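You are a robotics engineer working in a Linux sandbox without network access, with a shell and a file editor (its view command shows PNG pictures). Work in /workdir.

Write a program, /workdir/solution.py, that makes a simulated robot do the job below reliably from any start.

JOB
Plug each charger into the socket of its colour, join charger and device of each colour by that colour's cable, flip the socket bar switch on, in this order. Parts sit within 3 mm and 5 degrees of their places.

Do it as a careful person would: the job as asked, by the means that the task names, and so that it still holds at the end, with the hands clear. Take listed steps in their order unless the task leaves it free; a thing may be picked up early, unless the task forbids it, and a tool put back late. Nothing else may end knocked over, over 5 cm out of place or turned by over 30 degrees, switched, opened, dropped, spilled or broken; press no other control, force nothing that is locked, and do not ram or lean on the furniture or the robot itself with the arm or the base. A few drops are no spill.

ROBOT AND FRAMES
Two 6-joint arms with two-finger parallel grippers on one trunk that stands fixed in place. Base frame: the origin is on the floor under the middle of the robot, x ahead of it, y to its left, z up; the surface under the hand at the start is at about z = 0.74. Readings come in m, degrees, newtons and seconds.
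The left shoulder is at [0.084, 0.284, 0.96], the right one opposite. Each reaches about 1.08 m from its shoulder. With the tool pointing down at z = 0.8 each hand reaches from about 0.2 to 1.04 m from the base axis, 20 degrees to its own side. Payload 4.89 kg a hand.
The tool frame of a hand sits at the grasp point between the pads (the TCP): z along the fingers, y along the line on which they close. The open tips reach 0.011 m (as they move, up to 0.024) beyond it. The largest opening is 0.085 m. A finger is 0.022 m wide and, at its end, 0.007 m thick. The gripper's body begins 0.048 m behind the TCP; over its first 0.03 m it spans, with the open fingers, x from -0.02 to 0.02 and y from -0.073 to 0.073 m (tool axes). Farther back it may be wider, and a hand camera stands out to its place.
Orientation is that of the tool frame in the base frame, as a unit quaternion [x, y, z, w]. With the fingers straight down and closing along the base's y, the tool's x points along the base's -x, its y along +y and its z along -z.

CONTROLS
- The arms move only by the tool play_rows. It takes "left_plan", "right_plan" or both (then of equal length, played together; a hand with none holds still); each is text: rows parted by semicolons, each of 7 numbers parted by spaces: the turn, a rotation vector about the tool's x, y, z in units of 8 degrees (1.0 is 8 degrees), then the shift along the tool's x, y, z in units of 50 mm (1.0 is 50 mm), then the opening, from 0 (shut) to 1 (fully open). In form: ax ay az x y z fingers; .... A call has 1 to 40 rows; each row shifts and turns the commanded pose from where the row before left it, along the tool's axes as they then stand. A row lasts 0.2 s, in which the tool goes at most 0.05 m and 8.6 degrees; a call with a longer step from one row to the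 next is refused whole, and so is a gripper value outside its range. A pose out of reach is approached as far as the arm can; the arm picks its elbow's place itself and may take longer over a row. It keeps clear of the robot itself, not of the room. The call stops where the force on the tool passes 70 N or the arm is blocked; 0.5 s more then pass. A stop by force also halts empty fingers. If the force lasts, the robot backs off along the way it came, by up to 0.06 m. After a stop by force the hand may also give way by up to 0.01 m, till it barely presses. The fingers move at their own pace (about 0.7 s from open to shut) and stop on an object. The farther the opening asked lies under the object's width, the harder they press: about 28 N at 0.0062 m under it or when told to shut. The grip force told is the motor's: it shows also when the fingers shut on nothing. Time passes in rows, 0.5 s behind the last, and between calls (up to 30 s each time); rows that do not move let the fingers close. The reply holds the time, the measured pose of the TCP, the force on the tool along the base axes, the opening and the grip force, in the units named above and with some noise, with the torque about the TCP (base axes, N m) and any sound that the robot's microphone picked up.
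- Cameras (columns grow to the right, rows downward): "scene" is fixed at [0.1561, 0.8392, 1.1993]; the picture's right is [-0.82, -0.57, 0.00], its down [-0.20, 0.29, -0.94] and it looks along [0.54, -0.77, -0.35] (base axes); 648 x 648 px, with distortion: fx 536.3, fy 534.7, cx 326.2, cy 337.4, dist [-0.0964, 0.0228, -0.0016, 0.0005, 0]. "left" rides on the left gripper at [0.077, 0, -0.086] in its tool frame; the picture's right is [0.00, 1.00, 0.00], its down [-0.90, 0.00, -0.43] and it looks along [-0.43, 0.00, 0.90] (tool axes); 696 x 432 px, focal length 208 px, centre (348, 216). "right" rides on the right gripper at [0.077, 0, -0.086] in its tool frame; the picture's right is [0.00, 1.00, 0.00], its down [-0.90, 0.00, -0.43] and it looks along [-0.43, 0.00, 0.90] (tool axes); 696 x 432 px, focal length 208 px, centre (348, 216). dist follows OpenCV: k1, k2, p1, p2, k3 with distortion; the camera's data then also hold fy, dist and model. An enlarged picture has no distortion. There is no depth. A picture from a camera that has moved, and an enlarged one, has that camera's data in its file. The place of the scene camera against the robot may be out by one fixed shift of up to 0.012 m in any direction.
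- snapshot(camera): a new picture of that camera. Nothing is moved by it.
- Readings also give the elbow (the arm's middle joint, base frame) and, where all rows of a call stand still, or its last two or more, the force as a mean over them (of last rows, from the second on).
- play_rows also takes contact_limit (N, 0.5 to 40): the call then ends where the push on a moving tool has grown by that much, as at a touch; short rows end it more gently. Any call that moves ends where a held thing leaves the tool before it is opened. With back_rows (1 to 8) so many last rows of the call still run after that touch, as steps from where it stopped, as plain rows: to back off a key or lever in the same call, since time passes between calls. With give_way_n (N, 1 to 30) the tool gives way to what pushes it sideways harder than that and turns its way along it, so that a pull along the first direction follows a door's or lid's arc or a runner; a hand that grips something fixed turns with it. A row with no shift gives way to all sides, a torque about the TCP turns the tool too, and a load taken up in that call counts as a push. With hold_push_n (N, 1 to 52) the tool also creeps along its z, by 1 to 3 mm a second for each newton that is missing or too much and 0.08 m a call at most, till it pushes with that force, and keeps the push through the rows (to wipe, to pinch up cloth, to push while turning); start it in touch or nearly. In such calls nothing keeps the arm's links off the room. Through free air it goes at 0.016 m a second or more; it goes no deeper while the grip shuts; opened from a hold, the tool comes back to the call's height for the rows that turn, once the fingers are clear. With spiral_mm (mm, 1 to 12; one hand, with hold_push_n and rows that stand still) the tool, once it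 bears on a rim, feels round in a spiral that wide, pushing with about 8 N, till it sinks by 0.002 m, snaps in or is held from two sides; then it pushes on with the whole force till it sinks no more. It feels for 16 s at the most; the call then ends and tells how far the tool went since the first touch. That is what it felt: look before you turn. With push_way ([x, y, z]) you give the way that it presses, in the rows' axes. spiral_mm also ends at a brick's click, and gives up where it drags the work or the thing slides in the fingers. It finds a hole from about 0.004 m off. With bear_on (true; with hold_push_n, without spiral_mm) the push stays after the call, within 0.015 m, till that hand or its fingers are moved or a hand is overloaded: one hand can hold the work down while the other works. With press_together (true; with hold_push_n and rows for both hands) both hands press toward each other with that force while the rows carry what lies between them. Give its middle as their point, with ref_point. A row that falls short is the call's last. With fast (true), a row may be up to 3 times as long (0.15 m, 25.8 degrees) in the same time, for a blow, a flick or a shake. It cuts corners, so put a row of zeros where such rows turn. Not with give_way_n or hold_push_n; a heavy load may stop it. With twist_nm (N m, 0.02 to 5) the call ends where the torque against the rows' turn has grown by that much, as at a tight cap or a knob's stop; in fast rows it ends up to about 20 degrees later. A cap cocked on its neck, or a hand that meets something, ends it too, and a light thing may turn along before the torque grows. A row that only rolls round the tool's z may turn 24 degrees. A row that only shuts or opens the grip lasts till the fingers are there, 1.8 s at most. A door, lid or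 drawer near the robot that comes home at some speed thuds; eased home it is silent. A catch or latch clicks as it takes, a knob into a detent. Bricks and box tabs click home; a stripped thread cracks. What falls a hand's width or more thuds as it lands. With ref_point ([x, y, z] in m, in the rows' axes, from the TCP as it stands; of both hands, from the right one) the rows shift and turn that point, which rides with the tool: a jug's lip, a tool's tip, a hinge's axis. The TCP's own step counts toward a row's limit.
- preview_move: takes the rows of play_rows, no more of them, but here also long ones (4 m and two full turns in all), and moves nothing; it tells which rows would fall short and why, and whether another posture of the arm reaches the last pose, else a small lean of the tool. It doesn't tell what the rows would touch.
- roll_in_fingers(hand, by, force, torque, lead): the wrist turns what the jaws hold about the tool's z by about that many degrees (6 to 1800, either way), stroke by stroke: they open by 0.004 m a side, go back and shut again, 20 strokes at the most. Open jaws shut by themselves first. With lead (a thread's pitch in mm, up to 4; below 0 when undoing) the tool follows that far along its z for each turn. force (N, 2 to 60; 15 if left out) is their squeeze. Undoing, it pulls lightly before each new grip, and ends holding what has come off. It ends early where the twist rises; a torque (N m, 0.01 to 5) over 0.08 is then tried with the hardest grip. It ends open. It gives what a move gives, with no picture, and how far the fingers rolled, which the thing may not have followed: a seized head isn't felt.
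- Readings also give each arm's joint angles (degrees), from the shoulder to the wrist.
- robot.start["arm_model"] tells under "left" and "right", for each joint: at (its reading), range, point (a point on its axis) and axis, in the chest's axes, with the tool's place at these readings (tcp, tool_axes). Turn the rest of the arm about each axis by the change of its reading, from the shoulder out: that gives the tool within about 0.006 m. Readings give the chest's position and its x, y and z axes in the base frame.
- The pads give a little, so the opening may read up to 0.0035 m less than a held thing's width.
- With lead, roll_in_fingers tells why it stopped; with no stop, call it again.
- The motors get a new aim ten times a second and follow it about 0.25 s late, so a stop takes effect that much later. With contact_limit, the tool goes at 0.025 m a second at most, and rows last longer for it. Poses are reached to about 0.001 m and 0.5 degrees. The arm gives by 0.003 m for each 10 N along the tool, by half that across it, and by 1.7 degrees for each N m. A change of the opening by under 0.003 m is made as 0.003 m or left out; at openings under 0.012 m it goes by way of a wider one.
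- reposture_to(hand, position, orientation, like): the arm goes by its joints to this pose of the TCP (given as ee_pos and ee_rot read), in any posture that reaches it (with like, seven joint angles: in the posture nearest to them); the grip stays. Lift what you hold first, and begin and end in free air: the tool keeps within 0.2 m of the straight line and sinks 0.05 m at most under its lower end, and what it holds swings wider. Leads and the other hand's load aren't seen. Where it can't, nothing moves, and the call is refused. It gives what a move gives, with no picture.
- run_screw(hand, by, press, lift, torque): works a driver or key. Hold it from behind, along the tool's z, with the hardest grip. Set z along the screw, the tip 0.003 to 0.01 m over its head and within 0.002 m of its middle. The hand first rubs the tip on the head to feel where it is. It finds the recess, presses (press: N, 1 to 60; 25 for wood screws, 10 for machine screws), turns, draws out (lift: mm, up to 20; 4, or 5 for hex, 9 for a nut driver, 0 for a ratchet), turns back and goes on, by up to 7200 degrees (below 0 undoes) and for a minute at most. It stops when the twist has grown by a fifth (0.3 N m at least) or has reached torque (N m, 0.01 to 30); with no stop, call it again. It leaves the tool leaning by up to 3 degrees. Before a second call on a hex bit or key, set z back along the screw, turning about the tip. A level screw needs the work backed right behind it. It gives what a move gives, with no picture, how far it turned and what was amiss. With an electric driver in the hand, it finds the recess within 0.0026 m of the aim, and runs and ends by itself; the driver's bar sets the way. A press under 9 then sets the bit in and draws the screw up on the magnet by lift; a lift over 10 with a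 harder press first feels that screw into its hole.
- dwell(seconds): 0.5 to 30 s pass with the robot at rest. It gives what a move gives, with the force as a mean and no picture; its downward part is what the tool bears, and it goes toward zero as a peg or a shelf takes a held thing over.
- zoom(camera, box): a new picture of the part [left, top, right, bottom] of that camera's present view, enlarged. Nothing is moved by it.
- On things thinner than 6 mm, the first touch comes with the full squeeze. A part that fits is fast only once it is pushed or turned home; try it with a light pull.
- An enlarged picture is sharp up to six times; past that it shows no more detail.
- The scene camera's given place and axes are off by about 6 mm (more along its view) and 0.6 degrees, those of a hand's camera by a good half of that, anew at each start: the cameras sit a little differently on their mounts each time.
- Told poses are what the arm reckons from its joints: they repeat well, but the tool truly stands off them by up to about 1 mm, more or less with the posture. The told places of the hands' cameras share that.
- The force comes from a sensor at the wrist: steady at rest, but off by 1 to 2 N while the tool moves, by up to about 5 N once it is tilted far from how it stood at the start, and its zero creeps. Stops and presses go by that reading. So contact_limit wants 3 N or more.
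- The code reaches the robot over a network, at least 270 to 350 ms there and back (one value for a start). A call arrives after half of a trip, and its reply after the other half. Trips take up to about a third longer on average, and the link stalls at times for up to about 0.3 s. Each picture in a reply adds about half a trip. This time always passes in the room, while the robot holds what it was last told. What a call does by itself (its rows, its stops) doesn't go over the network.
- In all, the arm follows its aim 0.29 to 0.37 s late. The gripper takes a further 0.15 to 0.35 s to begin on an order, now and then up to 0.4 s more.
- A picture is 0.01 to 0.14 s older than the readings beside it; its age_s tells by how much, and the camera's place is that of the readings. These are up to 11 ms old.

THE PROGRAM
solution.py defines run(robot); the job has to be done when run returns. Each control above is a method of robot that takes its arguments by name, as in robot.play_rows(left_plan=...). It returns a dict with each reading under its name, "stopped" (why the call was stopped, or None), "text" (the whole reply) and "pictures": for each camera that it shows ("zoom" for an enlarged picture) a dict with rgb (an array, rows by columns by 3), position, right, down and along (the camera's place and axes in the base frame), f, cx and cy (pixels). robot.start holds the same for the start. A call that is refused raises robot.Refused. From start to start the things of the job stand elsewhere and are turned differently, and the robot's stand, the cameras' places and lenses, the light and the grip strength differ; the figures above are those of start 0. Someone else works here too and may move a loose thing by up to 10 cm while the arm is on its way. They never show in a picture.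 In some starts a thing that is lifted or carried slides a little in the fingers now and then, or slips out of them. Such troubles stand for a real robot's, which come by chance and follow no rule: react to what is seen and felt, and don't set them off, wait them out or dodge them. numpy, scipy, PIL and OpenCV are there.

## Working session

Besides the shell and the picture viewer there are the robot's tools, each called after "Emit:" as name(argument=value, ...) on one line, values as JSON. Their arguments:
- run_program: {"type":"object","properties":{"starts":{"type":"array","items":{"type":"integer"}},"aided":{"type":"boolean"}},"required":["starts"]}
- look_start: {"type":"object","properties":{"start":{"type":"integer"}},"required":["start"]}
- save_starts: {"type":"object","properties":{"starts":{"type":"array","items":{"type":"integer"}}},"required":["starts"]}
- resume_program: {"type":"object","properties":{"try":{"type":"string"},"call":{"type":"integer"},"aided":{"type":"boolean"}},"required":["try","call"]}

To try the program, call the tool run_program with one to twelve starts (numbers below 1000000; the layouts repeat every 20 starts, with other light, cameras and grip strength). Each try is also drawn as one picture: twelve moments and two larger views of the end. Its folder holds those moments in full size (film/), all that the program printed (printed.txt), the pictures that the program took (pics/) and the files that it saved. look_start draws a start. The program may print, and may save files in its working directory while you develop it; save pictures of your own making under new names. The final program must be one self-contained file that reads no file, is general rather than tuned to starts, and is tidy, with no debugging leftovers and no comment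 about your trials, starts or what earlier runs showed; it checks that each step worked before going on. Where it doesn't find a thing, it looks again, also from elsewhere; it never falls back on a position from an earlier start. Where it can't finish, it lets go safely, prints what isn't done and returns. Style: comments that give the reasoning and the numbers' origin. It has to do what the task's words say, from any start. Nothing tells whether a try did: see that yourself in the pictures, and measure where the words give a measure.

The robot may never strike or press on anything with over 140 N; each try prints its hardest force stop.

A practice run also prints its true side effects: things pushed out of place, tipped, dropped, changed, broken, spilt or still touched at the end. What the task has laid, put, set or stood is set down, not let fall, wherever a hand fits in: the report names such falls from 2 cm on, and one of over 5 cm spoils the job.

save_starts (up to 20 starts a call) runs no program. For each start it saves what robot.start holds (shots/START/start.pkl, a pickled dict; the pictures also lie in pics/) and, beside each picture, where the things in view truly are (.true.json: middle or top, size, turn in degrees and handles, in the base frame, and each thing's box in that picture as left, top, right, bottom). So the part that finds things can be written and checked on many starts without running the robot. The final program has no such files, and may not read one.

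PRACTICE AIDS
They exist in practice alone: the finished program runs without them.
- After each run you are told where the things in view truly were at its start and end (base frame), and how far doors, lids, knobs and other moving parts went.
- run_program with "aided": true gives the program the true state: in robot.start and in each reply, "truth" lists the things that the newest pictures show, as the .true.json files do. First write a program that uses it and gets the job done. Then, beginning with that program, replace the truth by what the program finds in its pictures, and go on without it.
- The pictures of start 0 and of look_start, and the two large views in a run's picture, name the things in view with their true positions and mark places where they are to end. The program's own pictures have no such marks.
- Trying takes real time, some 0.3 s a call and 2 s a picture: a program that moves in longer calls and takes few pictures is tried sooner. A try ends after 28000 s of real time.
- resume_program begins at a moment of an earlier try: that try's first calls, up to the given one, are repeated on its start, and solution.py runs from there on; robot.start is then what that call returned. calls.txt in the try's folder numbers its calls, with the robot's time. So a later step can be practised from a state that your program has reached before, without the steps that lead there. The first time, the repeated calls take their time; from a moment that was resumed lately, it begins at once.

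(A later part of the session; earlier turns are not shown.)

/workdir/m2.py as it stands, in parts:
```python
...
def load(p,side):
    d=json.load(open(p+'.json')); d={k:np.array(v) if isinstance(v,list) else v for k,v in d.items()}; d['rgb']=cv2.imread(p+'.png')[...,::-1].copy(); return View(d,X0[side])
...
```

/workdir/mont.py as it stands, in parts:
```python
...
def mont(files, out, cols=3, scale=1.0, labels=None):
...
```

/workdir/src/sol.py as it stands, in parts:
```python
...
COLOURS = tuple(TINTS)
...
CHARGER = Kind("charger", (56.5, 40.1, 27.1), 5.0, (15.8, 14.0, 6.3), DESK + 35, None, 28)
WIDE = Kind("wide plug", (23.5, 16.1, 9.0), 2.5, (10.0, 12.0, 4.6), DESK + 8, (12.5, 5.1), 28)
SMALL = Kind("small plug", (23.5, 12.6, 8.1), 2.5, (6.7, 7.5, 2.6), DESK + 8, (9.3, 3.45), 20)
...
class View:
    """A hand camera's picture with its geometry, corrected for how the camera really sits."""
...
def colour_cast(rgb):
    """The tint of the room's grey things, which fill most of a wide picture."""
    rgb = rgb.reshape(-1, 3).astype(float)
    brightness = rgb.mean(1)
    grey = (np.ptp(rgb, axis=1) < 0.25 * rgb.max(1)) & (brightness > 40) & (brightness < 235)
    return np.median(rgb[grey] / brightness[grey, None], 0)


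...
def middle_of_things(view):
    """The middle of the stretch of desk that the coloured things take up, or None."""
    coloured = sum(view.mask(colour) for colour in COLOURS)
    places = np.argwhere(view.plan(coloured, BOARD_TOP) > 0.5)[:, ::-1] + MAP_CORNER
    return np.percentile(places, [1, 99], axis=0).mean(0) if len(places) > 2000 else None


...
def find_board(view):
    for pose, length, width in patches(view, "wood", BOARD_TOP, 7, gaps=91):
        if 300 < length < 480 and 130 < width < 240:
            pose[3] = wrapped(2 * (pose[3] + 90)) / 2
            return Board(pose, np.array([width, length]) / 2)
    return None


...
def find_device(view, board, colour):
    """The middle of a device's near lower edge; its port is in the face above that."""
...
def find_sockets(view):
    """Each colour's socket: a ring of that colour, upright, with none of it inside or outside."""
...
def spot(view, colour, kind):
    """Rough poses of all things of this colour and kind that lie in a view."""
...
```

```bash
cd /workdir && cat src/ex10.py && cat src/core.py && cat mont.py lm.py && cat src/ex11.py
```

```text
def held(a,parts,rel,sigma,half,tag):
    R,t=a.R@rel[0],a.p+a.R@rel[1]
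    v=a.look(cube([0,0,0],half)@R.T+t,4,tag); a.view=v
    x=fit([v],parts,np.r_[t,angles(R)],sigma,(8,6,4,3,3),tag=tag)
    rel=a.R.T@turned(*x[3:]),a.R.T@(x[:3]-a.p); print('   rel',rel[1],angles(DOWN@rel[0])); return rel
def push(a,p,R,top,lim,box):
    for dz in (0,-1,1):
        o=Z*dz; a.go((p+o-4*X,R),tag=None); a.go((p+o-1*X,R),still=2,tag=None); print('offset',dz,a.p-p); a.look(box,0,'near')
        for k in np.arange(.5,top,1.5):
            a.go((p+o+k*X,R),still=2,free=False,tag=None); print('push %.1f'%k,a.p-p,angles(a.R@DOWN),a.F,a.extra() or '')
            if abs(a.F[0])>lim or 'snap' in a.r['text']: break
            if abs(a.F[0])>12 and (a.p-p)[0]<1.5: break
        a.look(box,0,'in')
        if 'snap' in a.r['text'] or (a.p-p)[0]>2: break
    a.go((a.ap+1.5*X,R),still=2,free=False,tag='more'); a.look(box,0,'in')
def main(robot):
    L, Rr = Hand(robot,'left'), Hand(robot,'right')
    calibrate(Rr,[700,-130,760]); a=Rr
    Q=turned(0,15)@tool(90,-38); H=np.array([836,-65,768.]); t=H-Q[:,2]*24.5
    a.go(([600,-230,900],tool()),tag=None)
    L.grip=0; home=L.p.copy()
    L.go(([700,300,950],tool(45)),(t+Z*90+Y*40,Q),(t+Z*14,Q),still=1); print(L.r['left_joint angles'])
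    L.go((t-Z*10,Q),step=1.5,contact_limit=5,free=False,tag='touch')
    r=L.play([[0]*7]*3,hold_push_n=45,bear_on=True,push_way=list(L.R.T@-Z)); print('hold',r['t'],L.p,L.F,L.extra())
    P,V=stereo(a,[700,-228,780],[('dark',rect(9.3,3.45),None)],12,[5,5,5,3,.1,1],(20,10,5,3,3),'port'); P=P[:3]
    a.go(([640,-200,850],tool(20)),tag=None)
    rel=pick(a,'yellow','small',[654,-227,748,89,0,0])
    p,R=toolfor(rel,P-18.45*X)
    a.go((a.p+Z*50,a.R),(p-32*X+Z*15,R),(p-8*X,R),step=20,still=1); assert a.opening>10
    rel=held(a,plug('yellow','small',True),rel,[1,1,.3,1,4,.3],[26,10,4],'hand')
    fit([a.view],[('dark',rect(9.3,3.45),None)],np.r_[P,0,0,0],[.01,2,2,.1,.1,.1],(10,5,3,3),tag='port2')
    p,R=toolfor(rel,P-18.45*X); print('holder',a.r['left_contact_force'],a.r['left_ee_pos'])
    push(a,p,R,24,28,cube(P-10*X,[22,10,4])); print('holder',a.r['left_contact_force'],a.r['left_ee_pos'])
    a.go((a.p-.5*X,R),still=2,free=False,tag='ease'); a.fingers(22); a.go((a.p+Z*50-15*X,R),tag=None); a.grip=1; a.go((a.ap-20*X,R),tag=None); a.look(cube(P,[30,30,10]),0,'done')
    a.go(([600,-300,950],tool()),tag=None)
    a=L; L.read(Rr.r); L.sync(); L.go((L.p+Z*60,L.R),([700,300,950],tool(45)),tag=None); L.grip=1
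    calibrate(L,[650,300,760])
    S,V=stereo(a,[814,261,779.5],socket('green'),[3,36,30],[5,5,5,3,.1,1],(25,15,8,4,3,3),'socket',50,60)
    c=np.array([653,262.4,775.5,-10,0,0]); a.grip=62/85; V=[]
    for dy in (-25,25):
        a.go((c[:3]+[10,dy,70],tool(-10)),still=1,tag=None); V.append(a.look(cube(c[:3],[40,30,14]),0,'charger'))
    c=fit(V,charger('green'),c,[5,5,3,5,1,1],(25,15,8,4,3,3),tag='charger')
    R=tool(c[3]); a.go((c[:3]+Z*55,R),(c[:3]+Z*10,R),step=25,tag=None); a.fingers(0)
    rel=a.R.T@turned(c[3]),a.R.T@(c[:3]-a.p); T=S[:3]+[-44,0,1.1]
    p,R=toolfor(rel,T); a.go((a.p+Z*15,a.R),(p-30*X+Z*8,R),(p-10*X,R),step=20,still=1); assert a.opening>30
    rel=held(a,charger('green'),rel,[3,1,2,1,3,.3],[34,22,14],'hand')
    p,R=toolfor(rel,T); a.go((p-6*X,R),tag=None); a.go((p-3*X,R),tag=None)
    a.go((p+23*X,R),step=2,still=2,free=False,tag='push'); a.go((a.p-X,R),still=2,free=False); a.fingers(55); a.grip=1; a.go((a.p+Z*50,R),tag=None)
    P=S[:3]+[-56,0,1.1]; V=[]
    for dy in (-30,30):
        a.go((P+[-60,dy,50],tool()),still=1,tag=None); V.append(a.look(cube(P+[20,0,0],[30,25,15]),0,'seated'))
    c=fit(V,charger('green'),np.r_[P+28*X,0,0,0],[3,3,3,3,3,3],(15,8,4,3,3),tag='seated')
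    P=fit(V,[('dark',rect(12.5,5.1),None)],np.r_[c[:3]-28.25*X,0,0,0],[3,3,3,.1,.1,.1],(8,4,3,3),tag='usba')[:3]
    a.go((P+[-90,0,45],tool(0,20)),still=1,tag=None); a.look(cube(P,8),0,'key')
    a.go(([600,200,860],tool(45)),tag=None)
    rel=pick(a,'green','wide',[530,144,748,91,0,0])
    p,R=toolfor(rel,P-21.75*X)
    a.go((a.p+Z*60,a.R),(p-50*X+Z*30,R),(p-10*X,R),step=25,still=1); assert a.opening>10
    rel=held(a,plug('green','wide',True),rel,[1,1,.3,1,4,.3],[30,10,4],'hand')
    fit([a.view],[('dark',rect(12.5,5.1),None)],np.r_[P,0,0,0],[.01,2,2,.1,.1,.1],(10,5,3,3),tag='port2')
    p,R=toolfor(rel,P-21.75*X)
    push(a,p,R,26,36,cube(P-10*X,[24,10,4]))
    a.go((a.p,R),still=2,free=False,tag='ease')
    profile(a,a.p.copy(),a.R,(-1,-2,-3),4,'pull'); a.go((a.p,a.R),free=False,tag=None)
    a.fingers(26); a.go((a.p+Z*50-15*X,R),tag=None); a.grip=1; a.go((a.ap-20*X,R),tag=None); a.look(cube(P,[30,30,10]),0,'done')
    print('\n'*3+'.'*1500)
import numpy as np, cv2, pickle, time
from scipy import ndimage
from scipy.optimize import least_squares
from scipy.spatial.transform import Rotation as Rot
np.set_printoptions(precision=2,suppress=True,linewidth=200)
LOG=[]
X, Y, Z = np.eye(3)
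DOWN = np.diag([-1.0, 1.0, -1.0])
MOUNT = np.array([77.0, 0.0, -86.0])
TINT = dict(red=[1,-.5,-.5],yellow=[.6,.4,-1],green=[-.8,1,-.2],purple=[.2,-1,.8],dark=[-.33,-.33,-.33],light=[.33,.33,.33])
def turned(yaw=0, pitch=0, roll=0):
    return Rot.from_euler('ZYX',[yaw,-pitch,roll],degrees=True).as_matrix()
def angles(R):
    return Rot.from_matrix(R).as_euler('ZYX',degrees=True)*[1,-1,1]
def tool(yaw=0, pitch=0, roll=0):
    return turned(yaw,pitch,roll) @ DOWN
def cube(c, r):
    return np.array(c)+np.array([[i,j,k] for i in (-1,1) for j in (-1,1) for k in (-1,1)])*r
class View:
    def __init__(s,pic,offset,mount):
        s.pic=pic; s.rgb=pic['rgb']; s.f=pic['f']; s.c=np.array([pic['cx']-.5,pic['cy']-.5])
        Rc=Rot.from_matrix(np.array([pic['right'],pic['down'],pic['along']]).T).as_matrix()
        s.C=np.array(pic['position'])*1000-offset+Rc@mount[:3]; s.R=Rc@Rot.from_rotvec(mount[3:]*1e-3).as_matrix(); s.sig={}
    def px(s,P):
        d=(np.asarray(P)-s.C)@s.R; return s.c+s.f*d[...,:2]/d[...,2:]
    def ray(s,uv):
        uv=np.asarray(uv,float); return np.concatenate([(uv-s.c)/s.f,np.ones(uv.shape[:-1]+(1,))],-1)@s.R.T
    def hit(s,uv,P,n):
        d=s.ray(uv); return s.C+d*(((np.array(P)-s.C)@n)/(d@n))[...,None]
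    def signal(s,c):
        if c not in s.sig:
            im=cv2.GaussianBlur(s.rgb.astype(np.float32),(0,0),.9); lum=im.mean(2)+15
            if c in('grey','dark'): s.sig[c]=-60*np.log(lum)
            elif c[0]=='-': s.sig[c]=-s.signal(c[1:])
            else: s.sig[c]=100*(im@np.float32(TINT[c]))/lum
        return s.sig[c]
    def edges(v,c,uv,n,reach,thr=1.0):
        t=np.stack([-n[:,1],n[:,0]],1); s=np.arange(-reach-1,reach+1.01,.25)
        q=uv[:,None,None]+n[:,None,None]*s[None,:,None,None]+np.arange(-2,3)[None,None,:,None]*t[:,None,None]
        prof=ndimage.map_coordinates(v.signal(c),[q[...,1],q[...,0]],order=1,cval=np.nan).mean(2)
        ok=~np.isnan(prof).any(1)
        gr=-ndimage.gaussian_filter1d(np.nan_to_num(prof),3,axis=1,order=1,mode='nearest')*4
        if c=='grey': gr=abs(gr)
        j=gr.argmax(1); ok&=(j>2)&(j<len(s)-3); j=np.clip(j,1,len(s)-2); r=np.arange(len(j))
        a,b,c=gr[r,j-1],gr[r,j],gr[r,j+1]; off=s[j]+.125*(a-c)/(a-2*b+c-1e-9)
        return uv+n*off[:,None],ok&(b>thr)
class Hand:
    def __init__(s, robot, side):
        s.robot, s.side = robot, side
        s.read(robot.start); s.grip = min(1,s.opening/85) if robot.start[side+'_finger_force']<5 else 0.0
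        s.sync(); s.mount=np.zeros(6)
        pic=robot.start['pictures'].get(side) if robot.start.get('pictures') else None
        s.offset=np.array(pic['position'])*1000-s.p-s.R@MOUNT if pic else None
    def read(s, r):
        s.r = r
        s.p = np.array(r[s.side+'_ee_pos'])*1000; s.R = Rot.from_quat(r[s.side+'_ee_rot']).as_matrix()
        s.opening = r[s.side+'_opening']*1000; s.F = np.array(r.get(s.side+'_mean force',r[s.side+'_contact_force']))
    def rows(s, way, step=45, turn=8.0):
        p, R = s.ap, s.aR; out = []
        for q, Q in way:
            q = np.array(q, float)
            rv = Rot.from_matrix(R.T @ Q).as_rotvec()
            n = int(max(1, np.ceil(np.linalg.norm(q-p)/step), np.ceil(np.degrees(np.linalg.norm(rv))/turn)))
            d = (q-p)/n
            for i in range(n):
                out.append([*np.degrees(rv/n)/8, *(R.T @ d)/50, s.grip])
                R = R @ Rot.from_rotvec(rv/n).as_matrix()
            p = q
        return out
    def play(s, rows, **kw):
        txt = '; '.join(' '.join('%.5f' % v for v in r) for r in rows)
        r = s.robot.play_rows(**{s.side+'_plan': txt}, **kw); s.read(r)
        return r
    def extra(s):
        return [l for l in s.r['text'].split('\n') if not l.startswith(('left_','right_','chest','t:','left joints','right joints'))]
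    def go(s, *way, step=45, turn=8.0, still=0, free=True, tag='', **kw):
        rows = s.rows(way, step, turn) + [[0]*6+[s.grip]]*still
        while len(rows)>40: s.play(rows[:40]); rows=rows[40:]
        r = s.play(rows, **kw)
        s.ap, s.aR = np.array(way[-1][0],float), way[-1][1]
        e=s.p-s.ap; er=Rot.from_matrix(s.R@s.aR.T).as_rotvec()
        if tag is not None: print(s.side[0], tag, 't',r['t'], s.p, 'e',np.round(e,1),np.round(np.degrees(er),1), 'F', s.F, 'o %.1f'%s.opening, r['stopped'] or '', s.extra() or '')
        if r['stopped'] or (free and np.linalg.norm(e)>2): s.sync()
        elif free:
            s.n=min(s.n+1,6); s.ap=s.ap+e/s.n; s.aR=Rot.from_rotvec(er/s.n).as_matrix()@s.aR
        return r
    def sync(s): s.ap, s.aR, s.n = s.p.copy(), s.R.copy(), 1
    def fingers(s, w):
        s.grip = min(1, w/85); r=s.play([[0]*6+[s.grip]]); print(s.side[0],'fingers',w,'-> %.1f'%s.opening,r[s.side+'_finger_force'],s.p,s.F,s.extra() or ''); return r
    def look(a, pts=None, margin=0.0, tag=''):
        if pts is None: box=[0,0,696,432]
        else:
            AX=np.array([[0,1,0],[-0.9025,0,-0.4307],[-0.4307,0,0.9025]]).T
            d=(np.array(pts)-a.p-a.R@MOUNT)@(a.R@AX)-a.mount[:3]; uv=d[:,:2]/d[:,2:]*208.1+[348,216]
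            lo, hi = uv.min(0)-margin, uv.max(0)+margin
            c = (lo+hi)/2; w = min(696,max(116, hi[0]-lo[0], (hi[1]-lo[1])*696/432)); h = w*432/696
            c = np.clip(c,[w/2,h/2],[696-w/2,432-h/2]); box=[int(round(v)) for v in (c[0]-w/2,c[1]-h/2,c[0]+w/2,c[1]+h/2)]
        pic = a.robot.zoom(camera=a.side, box=box)['pictures']['zoom']
        if a.offset is None: a.offset=np.array(pic['position'])*1000-a.p-a.R@MOUNT
        LOG.append(dict(side=a.side,p=a.p,R=a.R,pic=pic,tag=tag,offset=a.offset,mount=a.mount.copy())); return View(pic,a.offset,a.mount)
def vantage(target, dist, yaw, pitch, roll=0, up=8):
    R = tool(yaw,pitch,roll); a = np.radians(25.5-up)
    return np.array(target) - dist*(R @ [-np.sin(a),0,np.cos(a)]) - R @ MOUNT, R
def solve_mount(pics,offset):
    sift=cv2.SIFT_create(1500,contrastThreshold=0.01)
    F=[]
    for p in pics:
        k,d=sift.detectAndCompute(cv2.cvtColor(p['rgb'],cv2.COLOR_RGB2GRAY),None); F.append((np.array([q.pt for q in k])-0.25,d))
    n=len(pics); UV=np.full((len(F[0][0]),n,2),np.nan); UV[:,0]=F[0][0]
    V=[View(p,offset,np.zeros(6)) for p in pics]
    for j in range(1,n):
        for a,b in cv2.BFMatcher().knnMatch(F[0][1],F[j][1],k=2):
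            if a.distance<0.8*b.distance:
                d0,d1=V[0].ray(F[0][0][a.queryIdx]),V[j].ray(F[j][0][a.trainIdx]); c=np.cross(d0,d1)
                if abs((V[0].C-V[j].C)@c)/np.linalg.norm(c)<12: UV[a.queryIdx,j]=F[j][0][a.trainIdx]
    def res(x,UV):
        V=[View(p,offset,x) for p in pics]; M=~np.isnan(UV[...,0]); U=np.nan_to_num(UV)
        D=np.stack([v.ray(U[:,j]) for j,v in enumerate(V)],1); D/=np.linalg.norm(D,axis=2,keepdims=True)
        A=(np.eye(3)-D[...,None]*D[...,None,:])*M[...,None,None]
        P=np.linalg.solve(A.sum(1)+1e-9*np.eye(3),np.einsum('tvij,vj->ti',A,np.array([v.C for v in V]))[...,None])[...,0]
        return np.stack([v.px(P)-U[:,j] for j,v in enumerate(V)],1)*M[...,None],P
    x=np.zeros(6)
    UV=UV[(~np.isnan(UV[...,0])).sum(1)>=2]
    for scale,lim in ((4,25),(2,8),(1,3),(.5,1.5),(.3,1.2)):
        e,P=res(x,UV); dist=(P-V[0].C)@V[0].R[:,2]
        keep=(np.abs(e).max((1,2))<lim)&(dist>150)&(dist<600)
        U=UV[keep]; M=~np.isnan(U[...,0])
        s=least_squares(lambda x:np.r_[res(x,U)[0][M].ravel(),x/[6,6,6,8,8,8]*.3],x,loss='cauchy',f_scale=scale); x=s.x
    cov=np.linalg.inv(s.jac.T@s.jac)*0.3**2
    print('mount',x,'sd',np.sqrt(np.diag(cov)),'tracks',len(U),'per view',M.sum(0),'med %.2f'%np.median(np.abs(s.fun)))
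    return x
def calibrate(h,T):
    pics=[]; T=np.array(T,float)
    for shift,yaw,pitch,roll in (((0,0,0),0,0,0),((0,70,0),0,0,0),((0,0,0),35,0,20),((-20,0,0),0,22,0),((0,0,0),-35,0,-20),((-50,-40,0),0,0,0)):
        p,R=vantage(T,250,yaw,pitch,roll); h.go((p+shift,R),still=1,tag='cal')
        pics.append(h.look(cube(T,[70,130,0]),0,'cal').pic)
    h.mount=solve_mount(pics,h.offset)
def rbox(L,Wd,H,r,ch):
    V=[]
    for x,ins in ((-L/2,ch),(-L/2+ch,0),(L/2-ch,0),(L/2,ch)):
        for sy in (-1,1):
            for sz in (-1,1):
                for a in np.linspace(0,np.pi/2,5):
                    V.append((x,sy*(Wd/2-r+(r-ins)*np.cos(a)),sz*(H/2-r+(r-ins)*np.sin(a))))
    return np.array(V)
def hull(v,P,gap=6):
    uv=v.px(P); h=cv2.convexHull(uv.astype(np.float32),returnPoints=False)[:,0]; c=uv[h].mean(0)
    I=[];J=[];A=[];N=[]
    for i,j in zip(h,np.roll(h,-1)):
        d=uv[j]-uv[i]; l=np.linalg.norm(d); k=int(l/gap)
        if k<1: continue
        n=np.array([d[1],-d[0]])/l; n*=np.sign(n@(uv[i]-c))
        for a in (np.arange(k)+.5)/k: I.append(i);J.append(j);A.append(a);N.append(n)
    return np.array(I),np.array(J),np.array(A)[:,None],np.array(N)
def placed(verts,x): return verts@turned(*x[3:6]).T+x[:3]
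def fit(views,parts,x,sigma,reaches,gap=4,tag=None):
    x=np.array(x,float); x0=x.copy(); sigma=np.array(sigma,float)
    for reach in reaches:
        obs=[]; total=0
        for c,verts,keep in parts:
            if c=='grey' and reach>8: continue
            for v in views:
                I,J,A,N=hull(v,placed(verts,x),gap)
                if not len(I): continue
                P=verts[I]*(1-A)+verts[J]*A; k=keep(P) if keep else np.ones(len(P),bool); total+=k.sum()
                q,ok=v.edges(c,v.px(placed(P,x)),N,reach); ok&=k
                obs.append((v,verts,P[ok],N[ok],q[ok]))
        def res(x):
            R=turned(*x[3:])
            return np.concatenate([((v.px(P@R.T+x[:3])-q)*N).sum(1) for v,_,P,N,q in obs]+[(x-x0)/sigma*.7])
        s=least_squares(res,x,loss='cauchy',f_scale=max(.6,reach/5),x_scale=np.minimum(sigma,1)); x=s.x
    if tag:
        print('   fit',tag,x,'med %.2f'%np.median(np.abs(s.fun)),'support %.2f'%((abs(s.fun[:-6])<1.2).sum()/total),total)
        ims={}
        for v,verts,P,N,q in obs:
            im=ims.setdefault(id(v),v.rgb[...,::-1].copy()); cv2.polylines(im,[(cv2.convexHull(v.px(placed(verts,x)).astype(np.float32))*16).astype(np.int32)],True,(255,255,0),1,cv2.LINE_AA,4)
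            for u in q: cv2.circle(im,tuple(np.round(u).astype(int)),1,(0,0,255),-1)
        cv2.imwrite('fit_%02d_%s.jpg'%(len(LOG),tag),np.hstack(list(ims.values())))
    return x
def rect(w,h): return cube([0,0,0],[0,w/2,h/2])[:4]
DIMS=dict(wide=[23.5,16.1,9.0,2.5,.5,10,12,4.6,.1],small=[23.5,12.6,8.1,2.5,.35,6.7,7.5,2.6,1.0])
def plug(c,kind,held=False):
    L,W,H,r,ch,sl,sw,sh,sr=DIMS[kind]
    body=rbox(L,W,H,r,ch); shell=rbox(sl,sw,sh,sr,.05)+[L/2+sl/2,0,0]
    return [(c,body,lambda P:((P[:,0]>-10)|(abs(P[:,1])>3.4))&((abs(P[:,0])>10.5)|(not held))),('grey',shell,lambda P:P[:,0]>L/2+3.5)]
def charger(c): return [(c,rbox(56.5,40.1,27.1,5,1.2),None)]
def socket(c):
    k=lambda P:(abs(P[:,1])<21)|(abs(P[:,2])<15)
    return [(c,rect(63,51.7),k),('-'+c,rect(52.4,41.1),k)]
def run(robot):
    try: main(robot)
    finally: pickle.dump(LOG, open('log.pkl','wb'))
import sys, cv2, numpy as np
def mont(files, out, cols=3, scale=1.0, labels=None):
    ims=[cv2.imread(f) if isinstance(f,str) else f for f in files]
    ims=[cv2.resize(i,None,fx=scale,fy=scale,interpolation=cv2.INTER_AREA if scale<1 else cv2.INTER_CUBIC) for i in ims]
    h=max(i.shape[0] for i in ims); w=max(i.shape[1] for i in ims)
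    rows=(len(ims)+cols-1)//cols
    M=np.zeros((rows*h,cols*w,3),np.uint8)
    for k,i in enumerate(ims):
        r,c=divmod(k,cols); M[r*h:r*h+i.shape[0],c*w:c*w+i.shape[1]]=i
        t=labels[k] if labels else (files[k][-28:] if isinstance(files[k],str) else str(k))
        cv2.putText(M,t,(c*w+4,r*h+14),0,0.45,(0,255,255),1)
    cv2.imwrite(out,M)
if __name__=='__main__':
    mont(sys.argv[4:],sys.argv[1],int(sys.argv[2]),float(sys.argv[3]))
import sys,pickle,glob,cv2
from mont import mont
# lm.py dir tags|a:b cols scale
d=glob.glob('runs/'+sys.argv[1]+'*')[0]
L=pickle.load(open(d+'/log.pkl','rb'))
q=sys.argv[2]
if ':' in q: a,b=map(int,q.split(':')); K=range(a,min(b,len(L)))
elif q[0].isdigit(): K=list(map(int,q.split(',')))
else: K=[i for i,l in enumerate(L) if l['tag'] in q.split(',')]
mont([L[k]['pic']['rgb'][...,::-1].copy() for k in K],sys.argv[5] if len(sys.argv)>5 else 'v/a.png',int(sys.argv[3]) if len(sys.argv)>3 else 3,float(sys.argv[4]) if len(sys.argv)>4 else .75,['%d %s'%(k,L[k]['tag']) for k in K])
def main(robot):
    for side,y in (('left',280),('right',-170)):
        a=Hand(robot,side); a.go(([610,y,1040],tool(0,15)),still=1,tag=None)
        for box in ([146,0,550,251],):
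            pic=robot.zoom(camera=side,box=box)['pictures']['zoom']; LOG.append(dict(side=side,p=a.p,R=a.R,pic=pic,tag='survey',offset=a.offset,mount=a.mount))
```

View /workdir/start0/pics/000_scene.png

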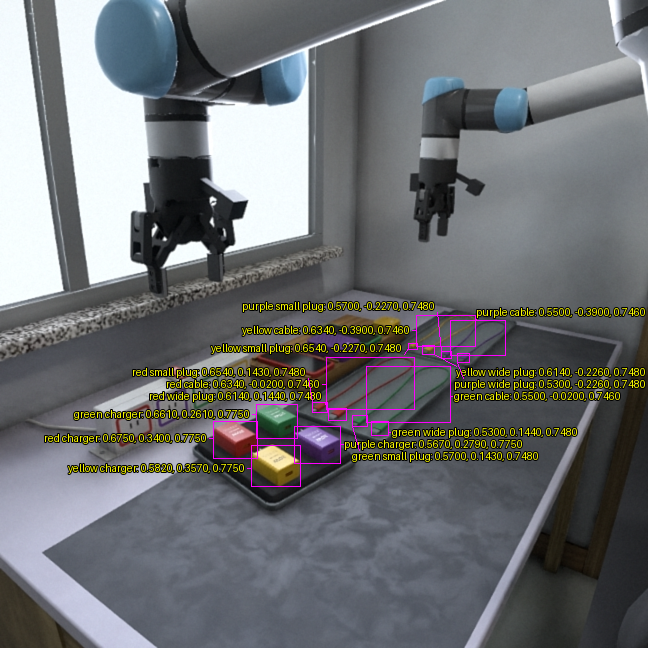

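```bash
cd /workdir && cat > t1.py <<'EOF'
import pickle, cv2, numpy as np, sys
from mont import mont
ims=[];lab=[]
for s in (4,10):
    L=pickle.load(open(f'runs/014_start{s}/log.pkl','rb'))
    for l in L: ims.append(l['pic']['rgb'][...,::-1].copy()); lab.append(f"{s} {l['side']}")
mont(ims,'v/a.png',2,1.0,lab)
EOF
python3 t1.py; ls shots | head -30; ls shots/0 shots/0/pics; python3 - <<'EOF'
import pickle
s=pickle.load(open('/workdir/shots/0/start.pkl','rb'))
print(s.keys()); print(s['arm_model']['left'])
EOF
```

```text
0
1
10
11
12
13
14
15
16
17
18
19
2
3
4
5
6
7
8
9
shots/0:
pics
start.pkl

shots/0/pics:
000_left.json
000_left.png
000_left.true.json
000_right.json
000_right.png
000_right.true.json
000_scene.json
000_scene.png
000_scene.true.json
dict_keys(['stopped', 'text', 't', 'left_ee_pos', 'left_ee_rot', 'left_contact_force', 'left_ft_torque', 'left_opening', 'left_finger_force', 'left_joint angles', 'left_elbow', 'right_ee_pos', 'right_ee_rot', 'right_contact_force', 'right_ft_torque', 'right_opening', 'right_finger_force', 'right_joint angles', 'right_elbow', 'chest position', 'chest axes', 'pictures', 'arm_model'])
{'at': [-10.07, 17.09, 0.0, 87.05, 104.15, 89.99, -10.08], 'range': [[-170.0, 170.0], [-95.0, 112.0], [0.0, 0.0], [2.0, 164.0], [-66.0, 273.0], [-170.0, 170.0], [-175.0, 175.0]], 'point': [[0.06, 0.42, 0.0], [0.0841, 0.2841, 0.0], [0.0841, 0.2841, 0.0], [0.1842, 0.435, 0.4062], [0.5585, 0.5014, 0.3105], [0.5807, 0.3764, 0.3105], [0.6792, 0.3939, 0.2105]], 'axis': [[0.0, 0.0, -1.0], [-0.1749, 0.9846, 0.0], [0.0, 0.0, 0.0], [-0.1749, 0.9846, 0.0], [0.1749, -0.9846, 0.0], [0.9846, 0.1749, 0.0002], [-0.0002, 0.0001, 1.0]], 'slides': [False, False, False, False, False, False, False], 'tcp': [0.6792, 0.3939, 0.0684], 'tool_axes': [[-1.0, 0.0002, -0.0002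], [0.0002, 1.0, -0.0001], [0.0002, -0.0001, -1.0]]}
```

View /workdir/v/a.png

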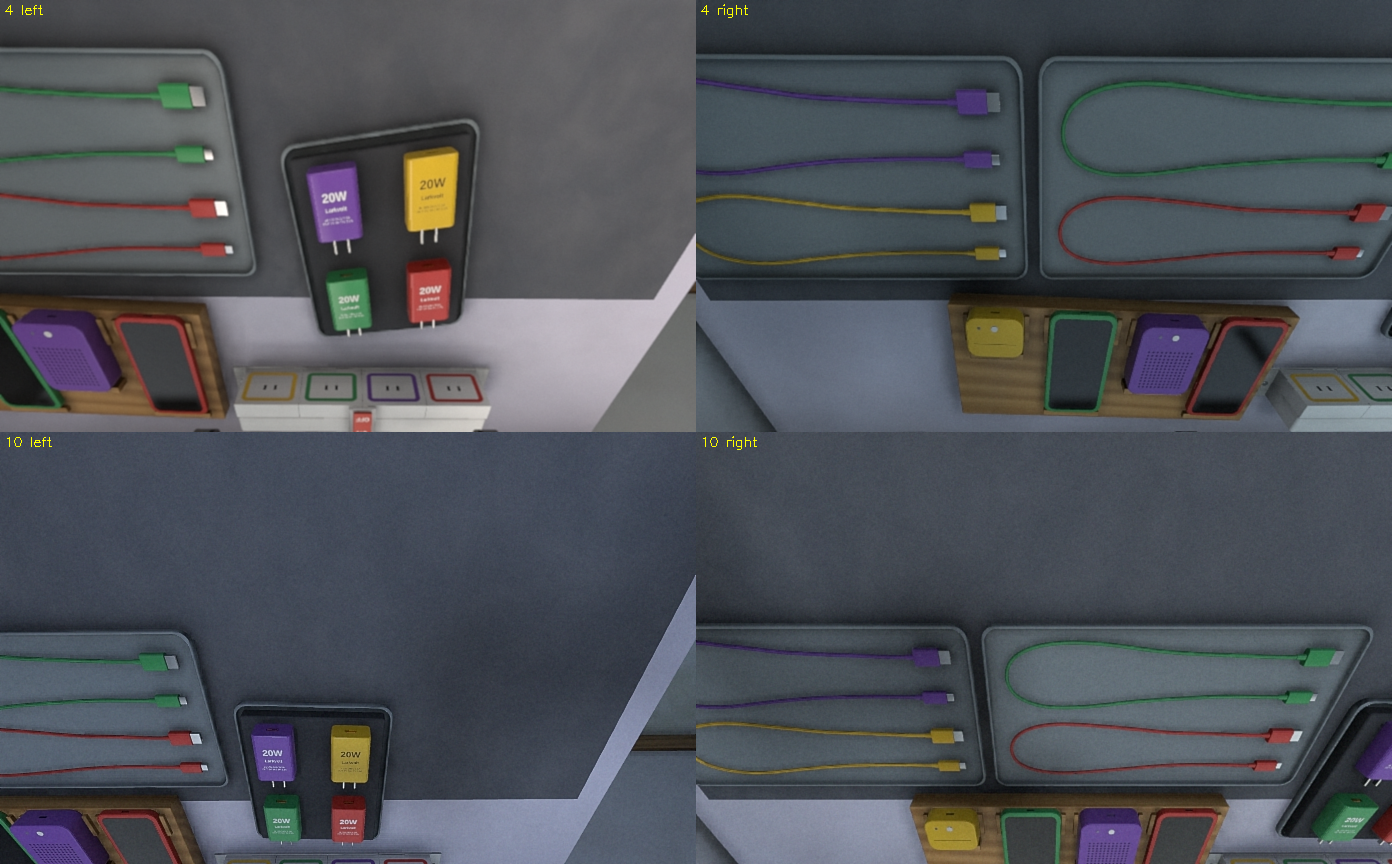

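```bash
cd /workdir && cat > t2.py <<'EOF'
import pickle, cv2, numpy as np, sys, time, json
sys.path.insert(0,'src')
import sol
from sol import *
sol.DEBUG_FIND=len(sys.argv)>2
for s in map(int,sys.argv[1].split(',')):
    L=pickle.load(open(f'runs/014_start{s}/log.pkl','rb'))
    print('=== start',s)
    for l in L:
        cast=colour_cast(l['pic']['rgb'])
        v=View(l['pic'],l['offset'],np.zeros(6),cast)
        t=time.time()
        print('--',l['side'],'cast',np.round(cast*100),'middle',middle_of_things(v))
        b=find_board(v); print('board',b)
        if b is not None:
            for c in COLOURS: print('  device',c,find_device(v,b,c))
        print('sockets',find_sockets(v))
        for c in COLOURS:
            for k in (CHARGER,WIDE,SMALL):
                f=spot(v,c,k)
                if f: print('  ',c,k.name,[p[:4] for p in f])
        print('time %.1f'%(time.time()-t))
EOF
python3 t2.py 4,5 1
```

```text
=== start 4
-- left cast [ 99.  99. 102.] middle [712.5 137. ]
board Board(pose=array([790.6,  47. , 768. ,  -3. ,   0. ,   0. ]), half=array([ 92.4, 169.1]))
  device red [717.9  61.4 778.   -3.    0.    0. ]
  device yellow [800.3 187.5 778.   -3.    0.    0. ]
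  device green [716.  -97.3 778.   -3.    0.    0. ]
  device purple [714.2 -33.7 778.   -3.    0.    0. ]
   socket red [814.2 408.8 779.5] 1.00 next 0.98
   socket yellow [811.2 183.8 779.5] 1.00 next 0.97
   socket green [811.2 258.8 779.5] 0.92 next 0.33
   socket purple [811.2 333.8 779.5] 0.95 next 0.63
sockets {'red': array([814.2, 408.8, 779.5,  -0.7,   0. ,   0. ]), 'yellow': array([811.2, 183.8, 779.5,  -0.7,   0. ,   0. ]), 'green': array([811.2, 258.8, 779.5,  -0.7,   0. ,   0. ]), 'purple': array([811.2, 333.8, 779.5,  -0.7,   0. ,   0. ])}
   charger red [683.7 358.6 779.4   7.3  -0.   -0. ] 74.05644989013672 47.38899230957031 [168, 8]
   red charger [array([683.7, 358.6, 779.4,   7.3])]
   plug red [ 922.5  300.5  748.  -180.     0.     0. ] 28.0 26.0 [('wide plug', array([ 914.4,  294.2,  747. , -174.6,    0. ,    0. ]), np.float64(0.67)), ('small plug', array([ 907.4,  293.4,  747.6, -183.4,   -0. ,    0. ]), np.float64(0.8))]
   plug red [ 899.5  300.   748.  -180.     0.     0. ] 27.0 16.0 [('wide plug', array([ 913. ,  305.6,  748.5, -184.4,    0. ,   -0. ]), np.float64(0.56)), ('small plug', array([ 905.7,  293.3,  748.9, -183.4,    0. ,    0. ]), np.float64(0.8))]
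   plug red [654.  140.5 748.   90.    0.    0. ] 28.0 15.0 [('wide plug', array([655.9, 139.9, 747.5,  88.4,   0. ,   0. ]), np.float64(0.62)), ('small plug', array([654. , 140.5, 747.3,  89.6,  -0. ,  -0. ]), np.float64(0.92))]
   plug red [614.5 140.  748.   90.    0.    0. ] 27.0 18.0 [('wide plug', array([614.6, 142.2, 747.1,  89.7,  -0. ,  -0. ]), np.float64(0.86)), ('small plug', array([612.7, 140.2, 748.3,  91.1,  -0. ,   0. ]), np.float64(0.57))]
   plug red [ 887.2   13.2  748.  -114.4    0.     0. ] 36.256011962890625 15.6486234664917 [('wide plug', array([ 883.4,   10.4,  747.5, -116. ,   -0. ,   -0. ]), np.float64(0.58)), ('small plug', array([ 886.9,   13.4,  747.6, -112.1,    0. ,   -0. ]), np.float64(0.5))]
   red wide plug [array([614.6, 142.2, 747.1,  89.7]), array([ 883.4,   10.4,  747.5, -116. ])]
   plug red [ 899.5  300.   748.  -180.     0.     0. ] 27.0 16.0 [('wide plug', array([ 913. ,  305.6,  748.5, -184.4,    0. ,   -0. ]), np.float64(0.56)), ('small plug', array([ 905.7,  293.3,  748.9, -183.4,    0. ,    0. ]), np.float64(0.8))]
   plug red [654.  140.5 748.   90.    0.    0. ] 28.0 15.0 [('wide plug', array([655.9, 139.9, 747.5,  88.4,   0. ,   0. ]), np.float64(0.62)), ('small plug', array([654. , 140.5, 747.3,  89.6,  -0. ,  -0. ]), np.float64(0.92))]
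   plug red [614.5 140.  748.   90.    0.    0. ] 27.0 18.0 [('wide plug', array([614.6, 142.2, 747.1,  89.7,  -0. ,  -0. ]), np.float64(0.86)), ('small plug', array([612.7, 140.2, 748.3,  91.1,  -0. ,   0. ]), np.float64(0.57))]
   plug red [ 887.2   13.2  748.  -114.4    0.     0. ] 36.256011962890625 15.6486234664917 [('wide plug', array([ 883.4,   10.4,  747.5, -116. ,   -0. ,   -0. ]), np.float64(0.58)), ('small plug', array([ 886.9,   13.4,  747.6, -112.1,    0. ,   -0. ]), np.float64(0.5))]
   red small plug [array([ 905.7,  293.3,  748.9, -183.4]), array([654. , 140.5, 747.3,  89.6])]
   charger yellow [590.  345.3 785.1   7.3   0.   -0. ] 66.28887176513672 46.92688751220703 [254, 8]
   yellow charger [array([590. , 345.3, 785.1,   7.3])]
   charger green [691.4 280.5 783.7   7.8  -0.    0. ] 74.11483764648438 46.53767776489258 [165, 10]
   green charger [array([691.4, 280.5, 783.7,   7.8])]
   plug green [530.5 141.  748.   90.    0.    0. ] 27.0 18.0 [('wide plug', array([530.7, 142.5, 748.2,  89.5,   0. ,   0. ]), np.float64(0.86)), ('small plug', array([526.8, 168.9, 827.3,  89.9,  -0. ,  -0. ]), np.float64(0.68))]
   plug green [570. 141. 748.  90.   0.   0.] 29.0 15.0 [('wide plug', array([584.5, 110.3, 661.1,  89.9,  -0. ,  -0. ]), np.float64(0.9)), ('small plug', array([570.5, 141.3, 748.1,  89.5,  -0. ,  -0. ]), np.float64(0.93))]
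   green wide plug [array([530.7, 142.5, 748.2,  89.5])]
   plug green [530.5 141.  748.   90.    0.    0. ] 27.0 18.0 [('wide plug', array([530.7, 142.5, 748.2,  89.5,   0. ,   0. ]), np.float64(0.86)), ('small plug', array([526.8, 168.9, 827.3,  89.9,  -0. ,  -0. ]), np.float64(0.68))]
   plug green [570. 141. 748.  90.   0.   0.] 29.0 15.0 [('wide plug', array([584.5, 110.3, 661.1,  89.9,  -0. ,  -0. ]), np.float64(0.9)), ('small plug', array([570.5, 141.3, 748.1,  89.5,  -0. ,  -0. ]), np.float64(0.93))]
   green small plug [array([570.5, 141.3, 748.1,  89.5])]
   charger purple [600.6 268.7 782.8   7.3   0.    0. ] 65.6220932006836 45.03232955932617 [256, 6]
   purple charger [array([600.6, 268.7, 782.8,   7.3])]
time 2.2
-- right cast [ 88. 102. 111.] middle [ 698.5 -108.5]
board None
   socket red [814.1 174.8 779.5] 0.99 next 0.47
   socket yellow [814.1 174.8 779.5] 1.00 next 0.44
   socket green [814.1 249.8 779.5] 0.71 next 0.47
   socket purple [ 733.1 -197.2  779.5] 0.20 next 0.18
sockets {}
   plug red [658.  136.5 748.   90.    0.    0. ] 32.0 15.0 [('wide plug', array([656.8, 134.9, 746.4,  76.2,  -0. ,  -0. ]), np.float64(0.56)), ('small plug', array([657.9, 136.6, 747.4,  90.7,  -0. ,  -0. ]), np.float64(0.85))]
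   plug red [618.5 136.5 748.   90.    0.    0. ] 34.0 18.0 [('wide plug', array([618.9, 138.9, 746.1,  89.4,  -0. ,  -0. ]), np.float64(0.8)), ('small plug', array([617. , 136.8, 748.6,  92.3,  -0. ,   0. ]), np.float64(0.53))]
   red wide plug [array([618.9, 138.9, 746.1,  89.4])]
   plug red [658.  136.5 748.   90.    0.    0. ] 32.0 15.0 [('wide plug', array([656.8, 134.9, 746.4,  76.2,  -0. ,  -0. ]), np.float64(0.56)), ('small plug', array([657.9, 136.6, 747.4,  90.7,  -0. ,  -0. ]), np.float64(0.85))]
   plug red [618.5 136.5 748.   90.    0.    0. ] 34.0 18.0 [('wide plug', array([618.9, 138.9, 746.1,  89.4,  -0. ,  -0. ]), np.float64(0.8)), ('small plug', array([617. , 136.8, 748.6,  92.3,  -0. ,   0. ]), np.float64(0.53))]
   plug red [881.1 111.8 748.   -9.9   0.    0. ] 33.55482864379883 10.680776596069336 [('wide plug', array([875.9, 120. , 747.4, -10. ,  -0. ,  -0. ]), np.float64(0.5)), ('small plug', array([884.6, 107.5, 748.1,  -9.5,   0. ,  -0. ]), np.float64(0.57))]
   red small plug [array([657.9, 136.6, 747.4,  90.7]), array([884.6, 107.5, 748.1,  -9.5])]
   charger yellow [ 703.2 -208.8  813.1  179.6    0.    -0. ] 66.16858673095703 64.67046356201172 [15, 6]
   yellow charger [array([ 703.2, -208.8,  813.1,  179.6])]
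   plug yellow [ 657.5 -228.5  748.    90.     0.     0. ] 28.0 16.0 [('wide plug', array([ 688.6, -237.3,  670.9,   89.8,    0. ,    0. ]), np.float64(0.93)), ('small plug', array([ 657. , -227. ,  748.7,   90. ,   -0. ,    0. ]), np.float64(1.0))]
   plug yellow [ 618. -229.  748.   90.    0.    0.] 29.0 19.0 [('wide plug', array([ 617.3, -226.6,  749.5,   89.6,   -0. ,    0. ]), np.float64(1.0)), ('small plug', array([ 615.7, -227. ,  748.2,   90.6,   -0. ,    0. ]), np.float64(0.57))]
   yellow wide plug [array([ 617.3, -226.6,  749.5,   89.6])]
   plug yellow [ 657.5 -228.5  748.    90.     0.     0. ] 28.0 16.0 [('wide plug', array([ 688.6, -237.3,  670.9,   89.8,    0. ,    0. ]), np.float64(0.93)), ('small plug', array([ 657. , -227. ,  748.7,   90. ,   -0. ,    0. ]), np.float64(1.0))]
   plug yellow [ 618. -229.  748.   90.    0.    0.] 29.0 19.0 [('wide plug', array([ 617.3, -226.6,  749.5,   89.6,   -0. ,    0. ]), np.float64(1.0)), ('small plug', array([ 615.7, -227. ,  748.2,   90.6,   -0. ,    0. ]), np.float64(0.57))]
   yellow small plug [array([ 657. , -227. ,  748.7,   90. ])]
   plug purple [ 574.  -227.5  748.    90.     0.     0. ] 28.0 15.0 [('wide plug', array([ 590.3, -239.2,  651.7,   90.5,    0. ,   -0. ]), np.float64(0.94)), ('small plug', array([ 573.8, -226.4,  748.2,   90. ,   -0. ,    0. ]), np.float64(1.0))]
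   plug purple [ 534.5 -227.5  748.    90.     0.     0. ] 28.0 18.0 [('wide plug', array([ 534.3, -226. ,  749.2,   90. ,   -0. ,    0. ]), np.float64(1.0)), ('small plug', array([ 529.6, -216.5,  828. ,   90.1,   -0. ,   -0. ]), np.float64(0.76))]
   purple wide plug [array([ 534.3, -226. ,  749.2,   90. ])]
   plug purple [ 574.  -227.5  748.    90.     0.     0. ] 28.0 15.0 [('wide plug', array([ 590.3, -239.2,  651.7,   90.5,    0. ,   -0. ]), np.float64(0.94)), ('small plug', array([ 573.8, -226.4,  748.2,   90. ,   -0. ,    0. ]), np.float64(1.0))]
   plug purple [ 534.5 -227.5  748.    90.     0.     0. ] 28.0 18.0 [('wide plug', array([ 534.3, -226. ,  749.2,   90. ,   -0. ,    0. ]), np.float64(1.0)), ('small plug', array([ 529.6, -216.5,  828. ,   90.1,   -0. ,   -0. ]), np.float64(0.76))]
   purple small plug [array([ 573.8, -226.4,  748.2,   90. ])]
time 2.0
=== start 5
-- left cast [ 98.  99. 103.] middle [671.1 156.6]
board Board(pose=array([742.6,  27.8, 768. ,  -1.5,   0. ,   0. ]), half=array([ 92.9, 191.1]))
  device red [664.5  46.9 778.   -1.5   0.    0. ]
  device yellow [755.2 187.8 778.   -1.5   0.    0. ]
  device green [ 762.  -123.4  778.    -1.5    0.     0. ]
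  device purple [664.  -40.9 778.   -1.5   0.    0. ]
   socket red [766.5 417.3 779.5] 1.00 next 0.90
   socket yellow [766.5 417.3 779.5] 0.99 next 0.93
   socket green [766.5 261.3 779.5] 0.94 next 0.26
   socket purple [766.5 339.3 779.5] 0.97 next 0.78
sockets {'red': array([766.5, 417.3, 779.5,   0. ,   0. ,   0. ]), 'yellow': array([766.5, 417.3, 779.5,   0. ,   0. ,   0. ]), 'green': array([766.5, 261.3, 779.5,   0. ,   0. ,   0. ]), 'purple': array([766.5, 339.3, 779.5,   0. ,   0. ,   0. ])}
   charger red [593.7 351.4 785.8   0.1  -0.   -0. ] 65.99998474121094 47.99999237060547 [254, 8]
   red charger [array([593.7, 351.4, 785.8,   0.1])]
   plug red [889.5 307.  748.    0.    0.    0. ] 29.0 12.0 [('wide plug', array([878.4, 312.2, 747.5,   2.1,  -0. ,   0. ]), np.float64(0.33)), ('small plug', array([878.8, 314.2, 747.3,   3. ,  -0. ,   0. ]), np.float64(0.8))]
   plug red [866.5 306.3 748.   -2.9   0.    0. ] 30.662946701049805 29.06494140625 [('wide plug', array([863.7, 300.7, 747.1,   7. ,   0. ,   0. ]), np.float64(0.67)), ('small plug', array([877.3, 314. , 748.5,   2.4,   0. ,   0. ]), np.float64(0.8))]
   plug red [ 840.8  305.6  748.  -174.3    0.     0. ] 29.06005096435547 17.61712074279785 [('wide plug', array([ 849.9,  299.6,  748.3, -174.9,    0. ,    0. ]), np.float64(0.58)), ('small plug', array([ 849.3,  298.7,  748.7, -181.4,    0. ,    0. ]), np.float64(0.75))]
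   plug red [601.5 140.  748.   90.    0.    0. ] 29.0 14.0 [('wide plug', array([623.8, 108.5, 657.6,  89.8,   0. ,  -0. ]), np.float64(1.0)), ('small plug', array([601.3, 140.8, 748.2,  89.7,  -0. ,   0. ]), np.float64(0.93))]
   plug red [560.5 139.5 748.   90.    0.    0. ] 28.0 18.0 [('wide plug', array([560.6, 141.6, 748.3,  89.9,   0. ,   0. ]), np.float64(0.87)), ('small plug', array([558.9, 139.6, 748.4,  90.6,   0. ,   0. ]), np.float64(0.62))]
   red wide plug [array([623.8, 108.5, 657.6,  89.8]), array([560.6, 141.6, 748.3,  89.9])]
   plug red [889.5 307.  748.    0.    0.    0. ] 29.0 12.0 [('wide plug', array([878.4, 312.2, 747.5,   2.1,  -0. ,   0. ]), np.float64(0.33)), ('small plug', array([878.8, 314.2, 747.3,   3. ,  -0. ,   0. ]), np.float64(0.8))]
   plug red [ 840.8  305.6  748.  -174.3    0.     0. ] 29.06005096435547 17.61712074279785 [('wide plug', array([ 849.9,  299.6,  748.3, -174.9,    0. ,    0. ]), np.float64(0.58)), ('small plug', array([ 849.3,  298.7,  748.7, -181.4,    0. ,    0. ]), np.float64(0.75))]
   plug red [601.5 140.  748.   90.    0.    0. ] 29.0 14.0 [('wide plug', array([623.8, 108.5, 657.6,  89.8,   0. ,  -0. ]), np.float64(1.0)), ('small plug', array([601.3, 140.8, 748.2,  89.7,  -0. ,   0. ]), np.float64(0.93))]
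   plug red [560.5 139.5 748.   90.    0.    0. ] 28.0 18.0 [('wide plug', array([560.6, 141.6, 748.3,  89.9,   0. ,   0. ]), np.float64(0.87)), ('small plug', array([558.9, 139.6, 748.4,  90.6,   0. ,   0. ]), np.float64(0.62))]
   red small plug [array([878.8, 314.2, 747.3,   3. ]), array([ 849.3,  298.7,  748.7, -181.4])]
   charger yellow [514.1 378.7 665.1  90.   -0.    0. ] 48.0 48.0 [10, 4]
   yellow charger [array([514.1, 378.7, 665.1,  90. ])]
   charger green [ 593.   272.   789.5 -180.1   -0.     0. ] 67.0 46.0 [8, 205]
   green charger [array([593. , 272. , 789.5,  -0.1])]
   plug green [515.5 140.  748.   90.    0.    0. ] 27.0 14.0 [('wide plug', array([516.2, 110.9, 665.4,  90.2,  -0. ,   0. ]), np.float64(0.87)), ('small plug', array([515.6, 141.3, 750.4,  89.7,  -0. ,  -0. ]), np.float64(0.9))]
   plug green [515.5 140.  748.   90.    0.    0. ] 27.0 14.0 [('wide plug', array([516.2, 110.9, 665.4,  90.2,  -0. ,   0. ]), np.float64(0.87)), ('small plug', array([515.6, 141.3, 750.4,  89.7,  -0. ,  -0. ]), np.float64(0.9))]
   green small plug [array([515.6, 141.3, 750.4,  89.7])]
   charger purple [ 499.6  271.9  790.4 -180.     0.     0. ] 47.0 44.0 [5, 239]
   purple charger [array([499.6, 271.9, 790.4,  -0. ])]
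time 2.2
-- right cast [ 96. 101. 103.] middle [ 650. -153.]
board None
   socket red [763.2 177.7 779.5] 1.00 next 0.43
   socket yellow [763.2 177.7 779.5] 1.00 next 0.45
   socket green [ 670.2 -137.3  779.5] 0.47 next 0.42
   socket purple [787.2  39.7 779.5] 0.22 next 0.21
sockets {}
   plug red [605.5 135.5 748.  -90.    0.    0. ] 28.0 14.0 [('wide plug', array([603.4, 147.7, 747.7, -86.9,   0. ,   0. ]), np.float64(0.36)), ('small plug', array([605.7, 139.5, 747.7, -88.4,   0. ,   0. ]), np.float64(0.93))]
   plug red [605.5 135.5 748.  -90.    0.    0. ] 28.0 14.0 [('wide plug', array([603.4, 147.7, 747.7, -86.9,   0. ,   0. ]), np.float64(0.36)), ('small plug', array([605.7, 139.5, 747.7, -88.4,   0. ,   0. ]), np.float64(0.93))]
   plug red [835.  58. 748. -90.   0.   0.] 35.0 9.0 [('wide plug', array([833.8,  54.9, 743.1, -88.1,   0. ,  -0. ]), np.float64(0.67)), ('small plug', array([831.8,  72.6, 747.5, -90.2,   0. ,  -0. ]), np.float64(0.56))]
   red small plug [array([605.7, 139.5, 747.7, -88.4])]
   charger yellow [ 651.  -225.9  841.4   88.7    0.    -0. ] 65.93704986572266 62.65740203857422 [18, 4]
   yellow charger [array([ 651. , -225.9,  841.4,   88.7])]
   plug yellow [ 566.  -227.5  748.    90.     0.     0. ] 28.0 17.0 [('wide plug', array([ 565.4, -226. ,  751.5,   90. ,    0. ,    0. ]), np.float64(1.0)), ('small plug', array([ 564. , -226.3,  748.5,   90.5,   -0. ,    0. ]), np.float64(0.53))]
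   plug yellow [ 605.5 -228.   748.    90.     0.     0. ] 29.0 16.0 [('wide plug', array([ 625.4, -236.7,  671.4,   89.9,    0. ,   -0. ]), np.float64(0.94)), ('small plug', array([ 605.1, -226.3,  749.7,   89.8,   -0. ,    0. ]), np.float64(1.0))]
   yellow wide plug [array([ 565.4, -226. ,  751.5,   90. ])]
   plug yellow [ 566.  -227.5  748.    90.     0.     0. ] 28.0 17.0 [('wide plug', array([ 565.4, -226. ,  751.5,   90. ,    0. ,    0. ]), np.float64(1.0)), ('small plug', array([ 564. , -226.3,  748.5,   90.5,   -0. ,    0. ]), np.float64(0.53))]
   plug yellow [ 605.5 -228.   748.    90.     0.     0. ] 29.0 16.0 [('wide plug', array([ 625.4, -236.7,  671.4,   89.9,    0. ,   -0. ]), np.float64(0.94)), ('small plug', array([ 605.1, -226.3,  749.7,   89.8,   -0. ,    0. ]), np.float64(1.0))]
   yellow small plug [array([ 605.1, -226.3,  749.7,   89.8])]
   plug purple [ 522.5 -227.   748.    90.     0.     0. ] 27.0 14.0 [('wide plug', array([ 524.6, -238.7,  655.7,   90.1,    0. ,   -0. ]), np.float64(0.85)), ('small plug', array([ 522.2, -226.2,  749. ,   89.8,   -0. ,    0. ]), np.float64(1.0))]
   plug purple [ 485.  -227.5  748.     0.     0.     0. ] 26.0 13.0 [('wide plug', array([ 478.5, -230.5,  748.2,    0.1,   -0. ,    0. ]), np.float64(0.22)), ('small plug', array([ 478.6, -221.1,  748. ,    1.6,   -0. ,   -0. ]), np.float64(0.26))]
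   plug purple [ 522.5 -227.   748.    90.     0.     0. ] 27.0 14.0 [('wide plug', array([ 524.6, -238.7,  655.7,   90.1,    0. ,   -0. ]), np.float64(0.85)), ('small plug', array([ 522.2, -226.2,  749. ,   89.8,   -0. ,    0. ]), np.float64(1.0))]
   plug purple [ 485.  -227.5  748.     0.     0.     0. ] 26.0 13.0 [('wide plug', array([ 478.5, -230.5,  748.2,    0.1,   -0. ,    0. ]), np.float64(0.22)), ('small plug', array([ 478.6, -221.1,  748. ,    1.6,   -0. ,   -0. ]), np.float64(0.26))]
   purple small plug [array([ 522.2, -226.2,  749. ,   89.8]), array([ 478.6, -221.1,  748. ,    1.6])]
time 2.3
```

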